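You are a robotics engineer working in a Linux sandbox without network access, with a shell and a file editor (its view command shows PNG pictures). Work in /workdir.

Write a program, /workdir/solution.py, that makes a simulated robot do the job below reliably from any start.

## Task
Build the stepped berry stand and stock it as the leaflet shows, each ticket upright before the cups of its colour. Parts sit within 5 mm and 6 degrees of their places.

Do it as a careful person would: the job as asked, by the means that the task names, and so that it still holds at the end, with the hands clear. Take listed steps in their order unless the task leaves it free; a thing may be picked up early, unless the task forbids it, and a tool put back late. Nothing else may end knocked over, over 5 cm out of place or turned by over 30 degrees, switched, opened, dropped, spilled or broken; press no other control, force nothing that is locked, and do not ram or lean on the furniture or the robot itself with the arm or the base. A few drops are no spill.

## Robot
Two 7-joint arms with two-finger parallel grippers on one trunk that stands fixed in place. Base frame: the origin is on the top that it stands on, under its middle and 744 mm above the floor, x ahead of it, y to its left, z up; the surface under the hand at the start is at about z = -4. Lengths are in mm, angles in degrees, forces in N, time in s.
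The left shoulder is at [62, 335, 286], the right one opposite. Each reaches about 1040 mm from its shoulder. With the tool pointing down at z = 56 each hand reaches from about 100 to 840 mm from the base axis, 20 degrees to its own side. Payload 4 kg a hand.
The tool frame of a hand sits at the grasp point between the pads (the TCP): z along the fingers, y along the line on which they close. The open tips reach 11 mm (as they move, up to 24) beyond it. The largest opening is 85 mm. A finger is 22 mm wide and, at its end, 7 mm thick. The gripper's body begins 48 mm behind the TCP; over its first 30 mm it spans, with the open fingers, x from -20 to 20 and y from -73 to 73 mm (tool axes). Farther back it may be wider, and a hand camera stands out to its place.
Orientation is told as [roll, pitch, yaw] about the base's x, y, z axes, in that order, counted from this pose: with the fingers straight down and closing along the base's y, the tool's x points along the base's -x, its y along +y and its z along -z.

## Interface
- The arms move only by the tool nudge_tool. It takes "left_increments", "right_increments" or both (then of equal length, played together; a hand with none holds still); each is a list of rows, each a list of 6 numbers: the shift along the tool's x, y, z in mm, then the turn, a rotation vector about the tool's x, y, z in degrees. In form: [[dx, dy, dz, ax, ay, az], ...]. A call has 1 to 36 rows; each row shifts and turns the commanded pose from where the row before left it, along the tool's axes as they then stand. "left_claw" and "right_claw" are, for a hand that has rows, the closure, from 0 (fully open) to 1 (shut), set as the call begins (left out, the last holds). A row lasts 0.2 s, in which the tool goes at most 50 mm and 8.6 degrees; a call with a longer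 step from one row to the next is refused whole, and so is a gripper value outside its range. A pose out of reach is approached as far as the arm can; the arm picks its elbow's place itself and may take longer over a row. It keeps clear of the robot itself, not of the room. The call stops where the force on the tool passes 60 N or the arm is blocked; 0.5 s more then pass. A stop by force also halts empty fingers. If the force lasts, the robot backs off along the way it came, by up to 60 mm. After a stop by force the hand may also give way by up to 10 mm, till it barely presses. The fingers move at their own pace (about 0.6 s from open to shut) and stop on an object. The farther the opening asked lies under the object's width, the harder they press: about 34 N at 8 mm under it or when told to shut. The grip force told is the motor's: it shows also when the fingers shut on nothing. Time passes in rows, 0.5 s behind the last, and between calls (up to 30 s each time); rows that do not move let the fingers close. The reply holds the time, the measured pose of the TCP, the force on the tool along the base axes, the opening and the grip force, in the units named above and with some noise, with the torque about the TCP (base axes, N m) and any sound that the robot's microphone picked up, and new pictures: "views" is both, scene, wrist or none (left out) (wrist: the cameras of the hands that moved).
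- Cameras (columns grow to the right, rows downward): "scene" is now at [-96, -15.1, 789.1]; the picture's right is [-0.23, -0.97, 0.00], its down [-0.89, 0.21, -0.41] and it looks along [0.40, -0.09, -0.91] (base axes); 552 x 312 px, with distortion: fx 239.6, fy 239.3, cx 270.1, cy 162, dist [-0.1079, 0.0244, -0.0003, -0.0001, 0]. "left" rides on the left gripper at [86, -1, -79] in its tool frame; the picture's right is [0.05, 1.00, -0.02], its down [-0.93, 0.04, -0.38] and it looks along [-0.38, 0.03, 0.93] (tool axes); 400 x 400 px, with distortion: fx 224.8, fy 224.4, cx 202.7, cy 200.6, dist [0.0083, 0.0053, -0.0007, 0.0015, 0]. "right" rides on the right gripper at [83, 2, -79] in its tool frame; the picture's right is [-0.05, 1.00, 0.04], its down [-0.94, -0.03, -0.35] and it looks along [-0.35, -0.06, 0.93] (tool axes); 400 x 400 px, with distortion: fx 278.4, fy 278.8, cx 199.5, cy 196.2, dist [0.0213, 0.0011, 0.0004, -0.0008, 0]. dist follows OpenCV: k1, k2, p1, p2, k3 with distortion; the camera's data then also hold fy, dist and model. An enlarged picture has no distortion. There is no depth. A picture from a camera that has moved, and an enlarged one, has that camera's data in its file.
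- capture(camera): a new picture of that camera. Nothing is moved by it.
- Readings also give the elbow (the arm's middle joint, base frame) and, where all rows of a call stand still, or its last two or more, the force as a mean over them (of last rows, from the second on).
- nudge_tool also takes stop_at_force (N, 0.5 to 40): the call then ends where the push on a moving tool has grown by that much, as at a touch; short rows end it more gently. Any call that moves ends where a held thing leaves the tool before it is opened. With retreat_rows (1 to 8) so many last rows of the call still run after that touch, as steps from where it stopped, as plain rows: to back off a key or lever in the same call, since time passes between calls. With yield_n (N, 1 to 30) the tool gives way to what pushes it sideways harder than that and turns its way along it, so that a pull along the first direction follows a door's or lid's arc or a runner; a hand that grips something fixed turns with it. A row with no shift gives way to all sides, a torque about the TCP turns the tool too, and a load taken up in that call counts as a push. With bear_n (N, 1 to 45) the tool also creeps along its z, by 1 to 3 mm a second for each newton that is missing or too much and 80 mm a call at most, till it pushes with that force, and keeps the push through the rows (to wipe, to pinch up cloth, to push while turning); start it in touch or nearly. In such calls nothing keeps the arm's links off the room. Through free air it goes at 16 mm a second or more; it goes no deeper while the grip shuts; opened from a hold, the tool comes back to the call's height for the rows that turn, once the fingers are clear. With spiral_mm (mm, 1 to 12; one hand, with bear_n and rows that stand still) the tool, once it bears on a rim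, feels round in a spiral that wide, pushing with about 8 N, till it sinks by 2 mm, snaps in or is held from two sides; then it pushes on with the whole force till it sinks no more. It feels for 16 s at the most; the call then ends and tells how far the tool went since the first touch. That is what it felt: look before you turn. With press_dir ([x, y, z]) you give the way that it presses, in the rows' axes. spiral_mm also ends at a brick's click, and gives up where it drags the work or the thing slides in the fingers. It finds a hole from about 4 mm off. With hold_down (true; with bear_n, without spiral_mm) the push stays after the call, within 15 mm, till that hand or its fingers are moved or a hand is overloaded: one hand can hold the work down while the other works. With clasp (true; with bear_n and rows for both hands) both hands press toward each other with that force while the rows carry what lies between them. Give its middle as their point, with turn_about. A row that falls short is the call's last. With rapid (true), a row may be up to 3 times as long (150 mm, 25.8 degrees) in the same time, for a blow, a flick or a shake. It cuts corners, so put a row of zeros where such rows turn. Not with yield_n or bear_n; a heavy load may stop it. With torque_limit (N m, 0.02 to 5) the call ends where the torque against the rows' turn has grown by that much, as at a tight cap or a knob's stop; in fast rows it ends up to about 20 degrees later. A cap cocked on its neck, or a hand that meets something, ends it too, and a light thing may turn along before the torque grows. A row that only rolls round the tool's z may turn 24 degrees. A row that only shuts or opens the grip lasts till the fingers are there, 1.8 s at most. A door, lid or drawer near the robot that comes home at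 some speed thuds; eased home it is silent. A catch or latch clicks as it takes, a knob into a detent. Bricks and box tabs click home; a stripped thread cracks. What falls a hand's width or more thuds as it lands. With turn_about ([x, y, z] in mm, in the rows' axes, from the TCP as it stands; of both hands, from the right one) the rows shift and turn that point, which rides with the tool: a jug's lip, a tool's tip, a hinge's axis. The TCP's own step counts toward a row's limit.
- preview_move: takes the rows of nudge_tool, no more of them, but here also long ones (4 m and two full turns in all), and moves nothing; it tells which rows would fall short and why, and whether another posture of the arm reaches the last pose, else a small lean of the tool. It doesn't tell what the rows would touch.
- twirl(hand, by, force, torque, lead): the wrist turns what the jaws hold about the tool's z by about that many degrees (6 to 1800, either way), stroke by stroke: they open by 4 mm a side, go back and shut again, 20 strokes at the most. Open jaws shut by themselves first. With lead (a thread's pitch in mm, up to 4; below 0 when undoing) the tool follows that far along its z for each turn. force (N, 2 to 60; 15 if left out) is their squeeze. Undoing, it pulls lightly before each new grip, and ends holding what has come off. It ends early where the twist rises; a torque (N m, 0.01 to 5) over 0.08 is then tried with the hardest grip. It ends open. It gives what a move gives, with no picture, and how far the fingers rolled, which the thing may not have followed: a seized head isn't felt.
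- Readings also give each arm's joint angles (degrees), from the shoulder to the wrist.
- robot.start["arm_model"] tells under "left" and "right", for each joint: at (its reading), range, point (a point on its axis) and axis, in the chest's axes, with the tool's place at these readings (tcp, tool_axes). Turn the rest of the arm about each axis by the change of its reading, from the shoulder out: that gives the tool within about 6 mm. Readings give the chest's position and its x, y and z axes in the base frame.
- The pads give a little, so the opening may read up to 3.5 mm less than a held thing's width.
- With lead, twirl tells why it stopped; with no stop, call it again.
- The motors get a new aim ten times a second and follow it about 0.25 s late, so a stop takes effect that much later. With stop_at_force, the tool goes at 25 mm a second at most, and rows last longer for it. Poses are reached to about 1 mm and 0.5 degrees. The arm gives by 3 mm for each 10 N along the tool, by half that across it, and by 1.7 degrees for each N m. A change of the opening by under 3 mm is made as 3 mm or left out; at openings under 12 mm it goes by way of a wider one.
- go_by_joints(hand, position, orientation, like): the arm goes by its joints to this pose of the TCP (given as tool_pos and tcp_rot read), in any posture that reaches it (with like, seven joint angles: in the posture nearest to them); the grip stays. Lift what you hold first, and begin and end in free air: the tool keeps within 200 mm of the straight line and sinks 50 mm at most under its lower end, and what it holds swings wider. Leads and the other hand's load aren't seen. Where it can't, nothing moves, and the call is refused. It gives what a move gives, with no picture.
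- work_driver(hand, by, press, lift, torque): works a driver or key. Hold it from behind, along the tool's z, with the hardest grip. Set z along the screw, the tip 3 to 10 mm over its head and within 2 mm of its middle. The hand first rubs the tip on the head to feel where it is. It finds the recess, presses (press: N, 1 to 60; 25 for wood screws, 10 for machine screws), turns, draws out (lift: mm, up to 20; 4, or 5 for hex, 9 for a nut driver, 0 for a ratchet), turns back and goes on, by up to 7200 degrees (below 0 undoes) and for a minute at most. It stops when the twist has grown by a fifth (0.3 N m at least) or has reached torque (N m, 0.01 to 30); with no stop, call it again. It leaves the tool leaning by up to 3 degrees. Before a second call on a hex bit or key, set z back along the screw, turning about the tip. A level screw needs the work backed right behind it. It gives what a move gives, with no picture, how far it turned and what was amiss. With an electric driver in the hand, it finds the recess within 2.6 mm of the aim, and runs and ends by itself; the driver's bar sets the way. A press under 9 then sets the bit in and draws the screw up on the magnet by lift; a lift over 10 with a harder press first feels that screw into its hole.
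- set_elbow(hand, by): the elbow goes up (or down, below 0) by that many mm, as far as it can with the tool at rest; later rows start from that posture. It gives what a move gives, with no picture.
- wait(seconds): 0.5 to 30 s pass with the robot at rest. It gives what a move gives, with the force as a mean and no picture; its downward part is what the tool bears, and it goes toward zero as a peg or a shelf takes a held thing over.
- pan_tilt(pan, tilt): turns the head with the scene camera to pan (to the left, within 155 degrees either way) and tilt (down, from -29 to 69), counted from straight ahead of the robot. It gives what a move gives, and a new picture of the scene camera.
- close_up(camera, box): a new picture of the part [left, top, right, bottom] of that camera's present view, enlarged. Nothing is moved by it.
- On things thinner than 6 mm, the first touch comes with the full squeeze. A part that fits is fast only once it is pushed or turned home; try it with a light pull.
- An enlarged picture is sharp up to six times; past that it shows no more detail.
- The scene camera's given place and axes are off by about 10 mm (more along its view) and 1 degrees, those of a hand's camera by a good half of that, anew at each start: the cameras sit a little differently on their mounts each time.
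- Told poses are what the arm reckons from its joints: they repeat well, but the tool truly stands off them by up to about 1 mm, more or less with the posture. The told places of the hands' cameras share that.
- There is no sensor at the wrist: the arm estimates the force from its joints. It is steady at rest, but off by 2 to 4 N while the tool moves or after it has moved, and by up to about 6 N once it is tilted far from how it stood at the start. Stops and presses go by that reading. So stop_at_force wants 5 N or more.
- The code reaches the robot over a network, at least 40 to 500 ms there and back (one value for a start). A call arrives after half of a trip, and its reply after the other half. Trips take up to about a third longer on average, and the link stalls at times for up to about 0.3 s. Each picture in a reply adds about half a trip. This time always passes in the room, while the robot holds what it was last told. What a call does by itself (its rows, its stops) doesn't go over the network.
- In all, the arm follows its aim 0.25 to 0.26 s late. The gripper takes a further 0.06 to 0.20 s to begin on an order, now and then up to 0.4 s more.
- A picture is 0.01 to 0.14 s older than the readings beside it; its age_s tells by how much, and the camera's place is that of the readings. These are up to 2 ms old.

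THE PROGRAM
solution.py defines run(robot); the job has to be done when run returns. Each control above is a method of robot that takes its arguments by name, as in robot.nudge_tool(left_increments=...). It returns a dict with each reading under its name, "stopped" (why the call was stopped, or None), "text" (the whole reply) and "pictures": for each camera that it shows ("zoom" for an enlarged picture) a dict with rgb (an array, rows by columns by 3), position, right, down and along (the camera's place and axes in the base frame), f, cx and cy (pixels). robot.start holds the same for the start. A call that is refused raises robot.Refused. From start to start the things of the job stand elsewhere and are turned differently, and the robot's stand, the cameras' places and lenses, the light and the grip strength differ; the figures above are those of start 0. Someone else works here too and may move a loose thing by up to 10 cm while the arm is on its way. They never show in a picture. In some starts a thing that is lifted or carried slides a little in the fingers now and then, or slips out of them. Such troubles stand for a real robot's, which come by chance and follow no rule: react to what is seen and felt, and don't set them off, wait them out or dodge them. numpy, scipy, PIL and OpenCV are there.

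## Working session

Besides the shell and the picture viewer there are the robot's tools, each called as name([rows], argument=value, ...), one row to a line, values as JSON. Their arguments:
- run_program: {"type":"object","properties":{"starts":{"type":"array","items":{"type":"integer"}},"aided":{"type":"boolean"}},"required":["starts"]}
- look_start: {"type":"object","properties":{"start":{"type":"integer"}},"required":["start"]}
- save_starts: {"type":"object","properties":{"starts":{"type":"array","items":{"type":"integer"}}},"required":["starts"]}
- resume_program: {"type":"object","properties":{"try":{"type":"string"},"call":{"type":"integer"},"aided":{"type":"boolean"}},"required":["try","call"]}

Start 0 reads:
clock: 0.0
left_tool_pos: [537.3, 76.5, 340.4]
left_tcp_rot: [0.0, 0.1, 0.0]
left_wrist_force: [0.0, 0.0, 0.0]
left_moment: [0.0, 0.0, 0.0]
left_width: 85.1
left_grip_force: 0.1
left_joint angles: [18.1, 34.2, -21.0, 55.0, 11.6, 92.6, 144.9]
left_elbow: [285.0, 263.1, 634.9]
right_tool_pos: [466.2, -419.9, 333.7]
right_tcp_rot: [0.0, -0.1, 0.0]
right_wrist_force: [0.0, 0.0, 0.0]
right_moment: [0.0, 0.0, 0.0]
right_width: 85.1
right_grip_force: 0.2
right_joint angles: [32.7, 22.2, 66.7, 86.2, -20.4, 84.9, -145.8]
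right_elbow: [202.9, -248.8, 672.9]
chest position: [-0.1, 0.0, 285.8]
chest axes: [[1.0, 0.0002, 0.0], [-0.0002, 1.0, 0.0], [0.0, 0.0, 1.0]]
head pan, tilt: [-13.3, 65.9]
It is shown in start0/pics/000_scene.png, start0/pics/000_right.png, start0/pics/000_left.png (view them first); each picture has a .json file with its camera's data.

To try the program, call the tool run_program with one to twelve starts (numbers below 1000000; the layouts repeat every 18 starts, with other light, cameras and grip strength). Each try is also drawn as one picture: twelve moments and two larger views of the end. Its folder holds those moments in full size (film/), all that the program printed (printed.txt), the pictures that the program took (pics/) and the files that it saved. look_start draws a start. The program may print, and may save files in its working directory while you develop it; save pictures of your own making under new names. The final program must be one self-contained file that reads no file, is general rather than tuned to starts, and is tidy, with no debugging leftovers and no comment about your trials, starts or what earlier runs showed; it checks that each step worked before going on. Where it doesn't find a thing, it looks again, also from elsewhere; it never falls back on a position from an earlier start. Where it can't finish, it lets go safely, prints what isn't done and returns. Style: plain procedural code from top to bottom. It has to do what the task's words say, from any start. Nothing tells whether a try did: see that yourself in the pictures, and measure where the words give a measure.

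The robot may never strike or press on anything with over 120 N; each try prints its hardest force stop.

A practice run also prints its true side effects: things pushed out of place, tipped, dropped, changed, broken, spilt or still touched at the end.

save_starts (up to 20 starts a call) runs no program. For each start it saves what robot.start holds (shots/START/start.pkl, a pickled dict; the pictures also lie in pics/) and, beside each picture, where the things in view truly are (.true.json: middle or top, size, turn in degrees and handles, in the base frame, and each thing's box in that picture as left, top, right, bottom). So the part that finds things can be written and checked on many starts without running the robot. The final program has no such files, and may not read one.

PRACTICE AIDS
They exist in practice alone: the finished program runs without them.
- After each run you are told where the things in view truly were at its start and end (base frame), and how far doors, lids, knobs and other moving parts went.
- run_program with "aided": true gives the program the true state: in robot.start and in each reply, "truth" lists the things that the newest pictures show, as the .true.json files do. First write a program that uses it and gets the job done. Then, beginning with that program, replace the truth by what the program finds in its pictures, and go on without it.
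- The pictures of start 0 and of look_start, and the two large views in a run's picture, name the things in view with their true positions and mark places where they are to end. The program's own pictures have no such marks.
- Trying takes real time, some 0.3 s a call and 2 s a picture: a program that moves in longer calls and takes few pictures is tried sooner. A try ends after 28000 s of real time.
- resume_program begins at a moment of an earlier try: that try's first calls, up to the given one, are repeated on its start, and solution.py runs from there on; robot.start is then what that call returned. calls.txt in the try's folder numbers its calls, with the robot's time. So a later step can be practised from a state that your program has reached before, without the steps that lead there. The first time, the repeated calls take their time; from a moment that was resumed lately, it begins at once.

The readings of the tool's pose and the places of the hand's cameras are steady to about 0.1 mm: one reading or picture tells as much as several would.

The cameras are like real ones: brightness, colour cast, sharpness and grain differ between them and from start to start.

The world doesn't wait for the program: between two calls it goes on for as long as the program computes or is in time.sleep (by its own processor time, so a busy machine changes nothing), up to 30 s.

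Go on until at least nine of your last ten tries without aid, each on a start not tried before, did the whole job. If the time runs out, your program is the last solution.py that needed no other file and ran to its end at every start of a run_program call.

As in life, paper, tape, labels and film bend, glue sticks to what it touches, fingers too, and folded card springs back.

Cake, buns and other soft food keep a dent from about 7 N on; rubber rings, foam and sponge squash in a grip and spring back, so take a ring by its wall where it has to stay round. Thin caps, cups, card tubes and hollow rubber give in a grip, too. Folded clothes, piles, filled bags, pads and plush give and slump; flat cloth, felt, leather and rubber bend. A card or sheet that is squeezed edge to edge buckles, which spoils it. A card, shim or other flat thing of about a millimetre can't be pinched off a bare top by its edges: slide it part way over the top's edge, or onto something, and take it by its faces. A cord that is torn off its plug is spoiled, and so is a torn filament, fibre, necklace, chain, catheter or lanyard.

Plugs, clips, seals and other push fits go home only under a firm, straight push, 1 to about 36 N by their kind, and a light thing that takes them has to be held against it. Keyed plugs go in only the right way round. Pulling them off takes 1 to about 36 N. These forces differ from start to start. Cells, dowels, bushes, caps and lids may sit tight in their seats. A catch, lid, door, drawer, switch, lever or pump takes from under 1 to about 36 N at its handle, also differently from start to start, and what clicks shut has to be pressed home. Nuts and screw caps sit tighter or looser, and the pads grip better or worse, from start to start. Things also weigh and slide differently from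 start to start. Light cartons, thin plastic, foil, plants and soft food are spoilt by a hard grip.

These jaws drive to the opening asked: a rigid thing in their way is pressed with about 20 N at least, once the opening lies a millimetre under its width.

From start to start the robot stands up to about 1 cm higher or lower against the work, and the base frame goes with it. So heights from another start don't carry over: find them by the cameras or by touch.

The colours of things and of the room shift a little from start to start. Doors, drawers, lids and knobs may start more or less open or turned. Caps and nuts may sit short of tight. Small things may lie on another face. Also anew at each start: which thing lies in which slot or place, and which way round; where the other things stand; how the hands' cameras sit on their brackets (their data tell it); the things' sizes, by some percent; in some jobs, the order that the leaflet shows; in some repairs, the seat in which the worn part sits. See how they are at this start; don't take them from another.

```bash
cd /workdir; ls -laR . | head -50; cat start0/pics/*.json; nproc; python3 -c "import cv2,scipy,numpy;print(cv2.__version__,scipy.__version__,numpy.__version__)"
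```

```text
.:
total 16
drwxr-xr-x  4 agent agent 4096 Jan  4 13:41 .
drwxr-xr-x 22 root  root  4096 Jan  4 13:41 ..
drwxr-xr-x  2 agent agent 4096 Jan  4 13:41 pics
drwxr-xr-x  3 agent agent 4096 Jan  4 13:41 start0

./pics:
total 8
drwxr-xr-x 2 agent agent 4096 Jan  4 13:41 .
drwxr-xr-x 4 agent agent 4096 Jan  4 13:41 ..

./start0:
total 12
drwxr-xr-x 3 agent agent 4096 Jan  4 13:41 .
drwxr-xr-x 4 agent agent 4096 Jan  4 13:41 ..
drwxr-xr-x 2 agent agent 4096 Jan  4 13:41 pics

./start0/pics:
total 692
drwxr-xr-x 2 agent agent   4096 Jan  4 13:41 .
drwxr-xr-x 3 agent agent   4096 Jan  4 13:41 ..
-rw-r--r-- 1 agent agent    272 Jan  1  1970 000_left.json
-rw-r--r-- 1 agent agent 249092 Jan  1  1970 000_left.png
-rw-r--r-- 1 agent agent    273 Jan  1  1970 000_right.json
-rw-r--r-- 1 agent agent 190714 Jan  1  1970 000_right.png
-rw-r--r-- 1 agent agent    274 Jan  1  1970 000_scene.json
-rw-r--r-- 1 agent agent 244376 Jan  1  1970 000_scene.png
{"position": [451.7, 76.1, 418.3], "right": [-0.0516, 0.9986, 0.0147], "down": [0.9263, 0.0423, 0.3744], "along": [0.3732, 0.0329, -0.9272], "f": 224.8, "cx": 202.7, "cy": 200.6, "fy": 224.4, "dist": [0.0083, 0.0053, -0.0007, 0.0015, 0], "model": "radial", "age_s": 0.104}{"position": [383.1, -418.7, 412.0], "right": [0.0455, 0.998, -0.0437], "down": [0.935, -0.0271, 0.3536], "along": [0.3517, -0.057, -0.9344], "f": 278.4, "cx": 199.5, "cy": 196.2, "fy": 278.8, "dist": [0.0213, 0.0011, 0.0004, -0.0008, 0], "model": "radial", "age_s": 0.106}{"position": [-96.0, -15.1, 789.1], "right": [-0.2294, -0.9733, 0.0], "down": [-0.8885, 0.2094, -0.4083], "along": [0.3975, -0.0937, -0.9128], "f": 239.6, "cx": 270.1, "cy": 162.0, "fy": 239.3, "dist": [-0.1079, 0.0244, -0.0003, -0.0001, 0], "model": "radial", "age_s": 0.1}2
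4.12.0 1.16.1 2.3.5
```

View /workdir/start0/pics/000_scene.png

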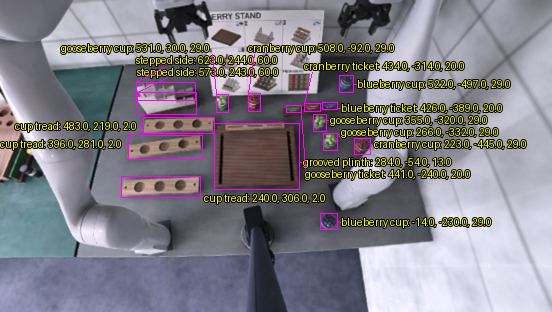

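View /workdir/start0/pics/000_right.png

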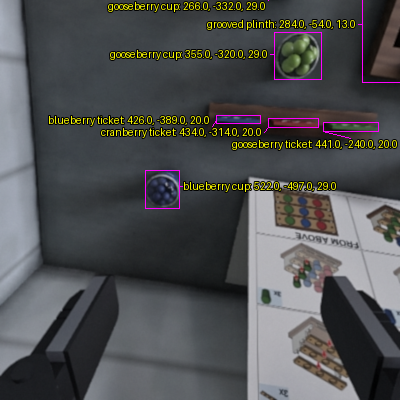

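View /workdir/start0/pics/000_left.png

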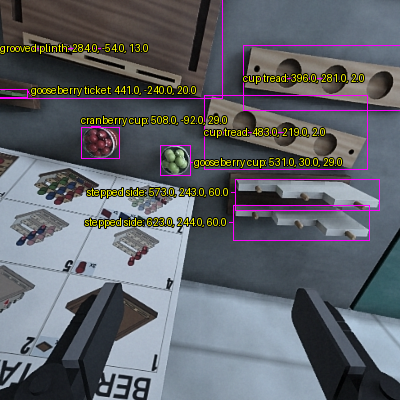

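save_starts(starts=[0,1,2,3,4,5,6,7,8,9,10,11,12,13,14,15,16,17])

```text
shots/0: start.pkl, pics/000_scene.true.json, pics/000_right.true.json, pics/000_left.true.json
shots/1: start.pkl, pics/000_scene.true.json, pics/000_right.true.json, pics/000_left.true.json
shots/2: start.pkl, pics/000_scene.true.json, pics/000_right.true.json, pics/000_left.true.json
shots/3: start.pkl, pics/000_scene.true.json, pics/000_right.true.json, pics/000_left.true.json
shots/4: start.pkl, pics/000_scene.true.json, pics/000_right.true.json, pics/000_left.true.json
shots/5: start.pkl, pics/000_scene.true.json, pics/000_right.true.json, pics/000_left.true.json
shots/6: start.pkl, pics/000_scene.true.json, pics/000_right.true.json, pics/000_left.true.json
shots/7: start.pkl, pics/000_scene.true.json, pics/000_right.true.json, pics/000_left.true.json
shots/8: start.pkl, pics/000_scene.true.json, pics/000_right.true.json, pics/000_left.true.json
shots/9: start.pkl, pics/000_scene.true.json, pics/000_right.true.json, pics/000_left.true.json
shots/10: start.pkl, pics/000_scene.true.json, pics/000_right.true.json, pics/000_left.true.json
shots/11: start.pkl, pics/000_scene.true.json, pics/000_right.true.json, pics/000_left.true.json
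shots/12: start.pkl, pics/000_scene.true.json, pics/000_right.true.json, pics/000_left.true.json
shots/13: start.pkl, pics/000_scene.true.json, pics/000_right.true.json, pics/000_left.true.json
shots/14: start.pkl, pics/000_scene.true.json, pics/000_right.true.json, pics/000_left.true.json
shots/15: start.pkl, pics/000_scene.true.json, pics/000_right.true.json, pics/000_left.true.json
shots/16: start.pkl, pics/000_scene.true.json, pics/000_right.true.json, pics/000_left.true.json
shots/17: start.pkl, pics/000_scene.true.json, pics/000_right.true.json, pics/000_left.true.json
```

```bash
cd /workdir; ls shots/0/pics; cat shots/0/pics/000_scene.true.json; echo; python3 -c "
import pickle
d=pickle.load(open('shots/0/start.pkl','rb'))
for k,v in d.items():
    if k=='pictures':
        for c,p in v.items(): print(c,{a:(b if a!='rgb' else b.shape) for a,b in p.items()})
    else: print(k,repr(v))
"
```

```text
000_left.json
000_left.png
000_left.true.json
000_right.json
000_right.png
000_right.true.json
000_scene.json
000_scene.png
000_scene.true.json
{"time_s": 0.0, "things": [{"name": "grooved plinth", "centre": [284.0, -54.0, 13.0], "size": [295.0, 246.0, 35.0], "yaw": 79.0, "tilt": 0, "foot_top_z": [-4.0, 30.0], "box": [214, 123, 299, 189]}, {"name": "stepped side", "centre": [573.0, 243.0, 60.0], "size": [201.0, 12.0, 120.0], "yaw": 91.0, "tilt": 0, "foot_top_z": [0.0, 120.0], "box": [137, 92, 196, 114]}, {"name": "stepped side", "centre": [623.0, 244.0, 60.0], "size": [201.0, 12.0, 120.0], "yaw": 91.0, "tilt": 0, "foot_top_z": [0.0, 120.0], "box": [136, 82, 195, 100]}, {"name": "cup tread", "centre": [240.0, 306.0, 2.0], "size": [281.0, 55.0, 13.0], "yaw": -100.0, "tilt": 0, "foot_top_z": [-4.0, 9.0], "box": [121, 176, 200, 197]}, {"name": "cup tread", "centre": [396.0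, 281.0, 2.0], "size": [281.0, 55.0, 13.0], "yaw": -94.0, "tilt": 0, "foot_top_z": [-4.0, 9.0], "box": [128, 135, 202, 159]}, {"name": "cup tread", "centre": [483.0, 219.0, 2.0], "size": [281.0, 55.0, 13.0], "yaw": -101.0, "tilt": 0, "foot_top_z": [-4.0, 9.0], "box": [143, 117, 214, 133]}, {"name": "cranberry cup", "centre": [508.0, -92.0, 29.0], "size": [48.0, 48.0, 67.0], "yaw": -59.0, "tilt": 0, "foot_top_z": [-4.0, 63.0], "box": [248, 93, 260, 111]}, {"name": "cranberry cup", "centre": [223.0, -445.0, 29.0], "size": [48.0, 48.0, 67.0], "yaw": -78.0, "tilt": 0, "foot_top_z": [-4.0, 63.0], "box": [354, 138, 370, 154]}, {"name": "cranberry ticket", "centre": [434.0, -314.0, 20.0], "size": [57.0, 4.0, 41.0], "yaw": -96.0, "tilt": 0, "foot_top_z": [0.0, 40.0], "box": [304, 103, 320, 111]}, {"name": "blueberry cup", "centre": [-14.0, -230.0, 29.0], "size": [48.0, 48.0, 67.0], "yaw": 25.0, "tilt": 0, "foot_top_z": [-4.0, 63.0], "box": [320, 213, 337, 229]}, {"name": "blueberry cup", "centre": [522.0, -497.0, 29.0], "size": [48.0, 48.0, 67.0], "yaw": 37.0, "tilt": 0, "foot_top_z": [-4.0, 63.0], "box": [339, 75, 353, 92]}, {"name": "blueberry ticket", "centre": [426.0, -389.0, 20.0], "size": [57.0, 4.0, 41.0], "yaw": 84.0, "tilt": 0, "foot_top_z": [0.0, 40.0], "box": [322, 102, 337, 109]}, {"name": "gooseberry cup", "centre": [355.0, -320.0, 29.0], "size": [48.0, 48.0, 67.0], "yaw": 167.0, "tilt": 0, "foot_top_z": [-4.0, 63.0], "box": [313, 114, 326, 131]}, {"name": "gooseberry cup", "centre": [266.0, -332.0, 29.0], "size": [48.0, 48.0, 67.0], "yaw": 93.0, "tilt": 0, "foot_top_z": [-4.0, 63.0], "box": [323, 133, 337, 150]}, {"name": "gooseberry cup", "centre": [531.0, 30.0, 29.0], "size": [48.0, 48.0, 67.0], "yaw": 74.0, "tilt": 0, "foot_top_z": [-4.0, 63.0], "box": [216, 94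, 228, 112]}, {"name": "gooseberry ticket", "centre": [441.0, -240.0, 20.0], "size": [57.0, 4.0, 41.0], "yaw": 84.0, "tilt": 0, "foot_top_z": [0.0, 40.0], "box": [286, 105, 301, 112]}]}
stopped None
text 'clock: 0.0\nleft_tool_pos: [537.3, 76.5, 340.4]\nleft_tcp_rot: [0.0, 0.1, 0.0]\nleft_wrist_force: [0.0, 0.0, 0.0]\nleft_moment: [0.0, 0.0, 0.0]\nleft_width: 85.1\nleft_grip_force: 0.1\nleft_joint angles: [18.1, 34.2, -21.0, 55.0, 11.6, 92.6, 144.9]\nleft_elbow: [285.0, 263.1, 634.9]\nright_tool_pos: [466.2, -419.9, 333.7]\nright_tcp_rot: [0.0, -0.1, 0.0]\nright_wrist_force: [0.0, 0.0, 0.0]\nright_moment: [0.0, 0.0, 0.0]\nright_width: 85.1\nright_grip_force: 0.2\nright_joint angles: [32.7, 22.2, 66.7, 86.2, -20.4, 84.9, -145.8]\nright_elbow: [202.9, -248.8, 672.9]\nchest position: [-0.1, 0.0, 285.8]\nchest axes: [[1.0, 0.0002, 0.0], [-0.0002, 1.0, 0.0], [0.0, 0.0, 1.0]]\nhead pan, tilt: [-13.3, 65.9]'
clock 0.0
left_tool_pos [537.3, 76.5, 340.4]
left_tcp_rot [0.0, 0.1, 0.0]
left_wrist_force [0.0, 0.0, 0.0]
left_moment [0.0, 0.0, 0.0]
left_width 85.1
left_grip_force 0.1
left_joint angles [18.1, 34.2, -21.0, 55.0, 11.6, 92.6, 144.9]
left_elbow [285.0, 263.1, 634.9]
right_tool_pos [466.2, -419.9, 333.7]
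right_tcp_rot [0.0, -0.1, 0.0]
right_wrist_force [0.0, 0.0, 0.0]
right_moment [0.0, 0.0, 0.0]
right_width 85.1
right_grip_force 0.2
right_joint angles [32.7, 22.2, 66.7, 86.2, -20.4, 84.9, -145.8]
right_elbow [202.9, -248.8, 672.9]
chest position [-0.1, 0.0, 285.8]
chest axes [[1.0, 0.0002, 0.0], [-0.0002, 1.0, 0.0], [0.0, 0.0, 1.0]]
head pan, tilt [-13.3, 65.9]
scene {'position': array([-96. , -15.1, 789.1]), 'right': array([-0.2294, -0.9733,  0.    ]), 'down': array([-0.8885,  0.2094, -0.4083]), 'along': array([ 0.3975, -0.0937, -0.9128]), 'f': 239.6, 'cx': 270.1, 'cy': 162.0, 'fy': 239.3, 'dist': array([-1.079e-01,  2.440e-02, -3.000e-04, -1.000e-04,  0.000e+00]), 'model': 'radial', 'age_s': 0.1, 'rgb': (312, 552, 3)}
right {'position': array([ 383.1, -418.7,  412. ]), 'right': array([ 0.0455,  0.998 , -0.0437]), 'down': array([ 0.935 , -0.0271,  0.3536]), 'along': array([ 0.3517, -0.057 , -0.9344]), 'f': 278.4, 'cx': 199.5, 'cy': 196.2, 'fy': 278.8, 'dist': array([ 0.0213,  0.0011,  0.0004, -0.0008,  0.    ]), 'model': 'radial', 'age_s': 0.106, 'rgb': (400, 400, 3)}
left {'position': array([451.7,  76.1, 418.3]), 'right': array([-0.0516,  0.9986,  0.0147]), 'down': array([0.9263, 0.0423, 0.3744]), 'along': array([ 0.3732,  0.0329, -0.9272]), 'f': 224.8, 'cx': 202.7, 'cy': 200.6, 'fy': 224.4, 'dist': array([ 0.0083,  0.0053, -0.0007,  0.0015,  0.    ]), 'model': 'radial', 'age_s': 0.104, 'rgb': (400, 400, 3)}
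arm_model {'left': {'at': [18.07, 34.24, -21.04, 55.02, 11.65, 92.6, 144.86], 'range': [[-175.0, 175.0], [-126.0, 126.0], [-175.0, 175.0], [2.0, 145.0], [-175.0, 175.0], [-117.0, 117.0], [-175.0, 175.0]], 'point': [[60.0, 330.0, -128.3], [61.7, 335.1, 0.0], [176.2, 304.5, 173.9], [285.1, 262.7, 349.2], [451.6, 137.6, 359.5], [538.0, 76.4, 364.2], [537.6, 76.4, 196.7]], 'axis': [[0.0, 0.0, -1.0], [0.3102, 0.9507, 0.0], [0.5349, -0.1745, 0.8267], [0.5716, 0.7953, -0.202], [0.8164, -0.5758, 0.0437], [0.5763, 0.8172, -0.0003], [-0.0015, 0.0007, -1.0]], 'slides': [False, False, False, False, False, False, False], 'tcp': [537.4, 76.5, 54.7], 'tool_axes': [[-1.0, 0.0009, 0.0015], [0.0009, 1.0, 0.0007], [-0.0015, 0.0007, -1.0]]}, 'right': {'at': [32.72, 22.19, 66.71, 86.23, -20.41, 84.87, -145.84], 'range': [[-175.0, 175.0], [-126.0, 126.0], [-175.0, 175.0], [2.0, 145.0], [-175.0, 175.0], [-117.0, 117.0], [-175.0, 175.0]], 'point': [[60.0, -330.0, -128.3], [62.9, -334.5, 0.0], [133.2, -296.9, 194.8], [203.3, -248.9, 387.4], [378.1, -360.6, 366.8], [465.5, -419.8, 357.5], [465.8, -419.7, 190.0]], 'axis': [[0.0, 0.0, 1.0], [-0.5405, 0.8413, 0.0], [-0.3178, -0.2042, -0.9259], [0.5017, 0.7924, -0.347], [-0.8237, 0.5602, 0.0883], [0.5624, 0.8269, 0.0004], [-0.0012, 0.0004, 1.0]], 'slides': [False, False, False, False, False, False, False], 'tcp': [466.0, -419.8, 48.0], 'tool_axes': [[-1.0, 0.001, -0.0012], [0.001, 1.0, -0.0004], [0.0012, -0.0004, -1.0]]}}
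```

```bash
cd /workdir; python3 -c "
from PIL import Image
for g in range(3):
    W=Image.new('RGB',(552*2*3//2,312*3*3//2))
    for i in range(6):
        im=Image.open(f'shots/{g*6+i}/pics/000_scene.png').resize((828,468),Image.LANCZOS)
        W.paste(im,((i%2)*828,(i//2)*468))
    W.save(f'pics/m{g}.png')
"
```

```text
(no output)
```

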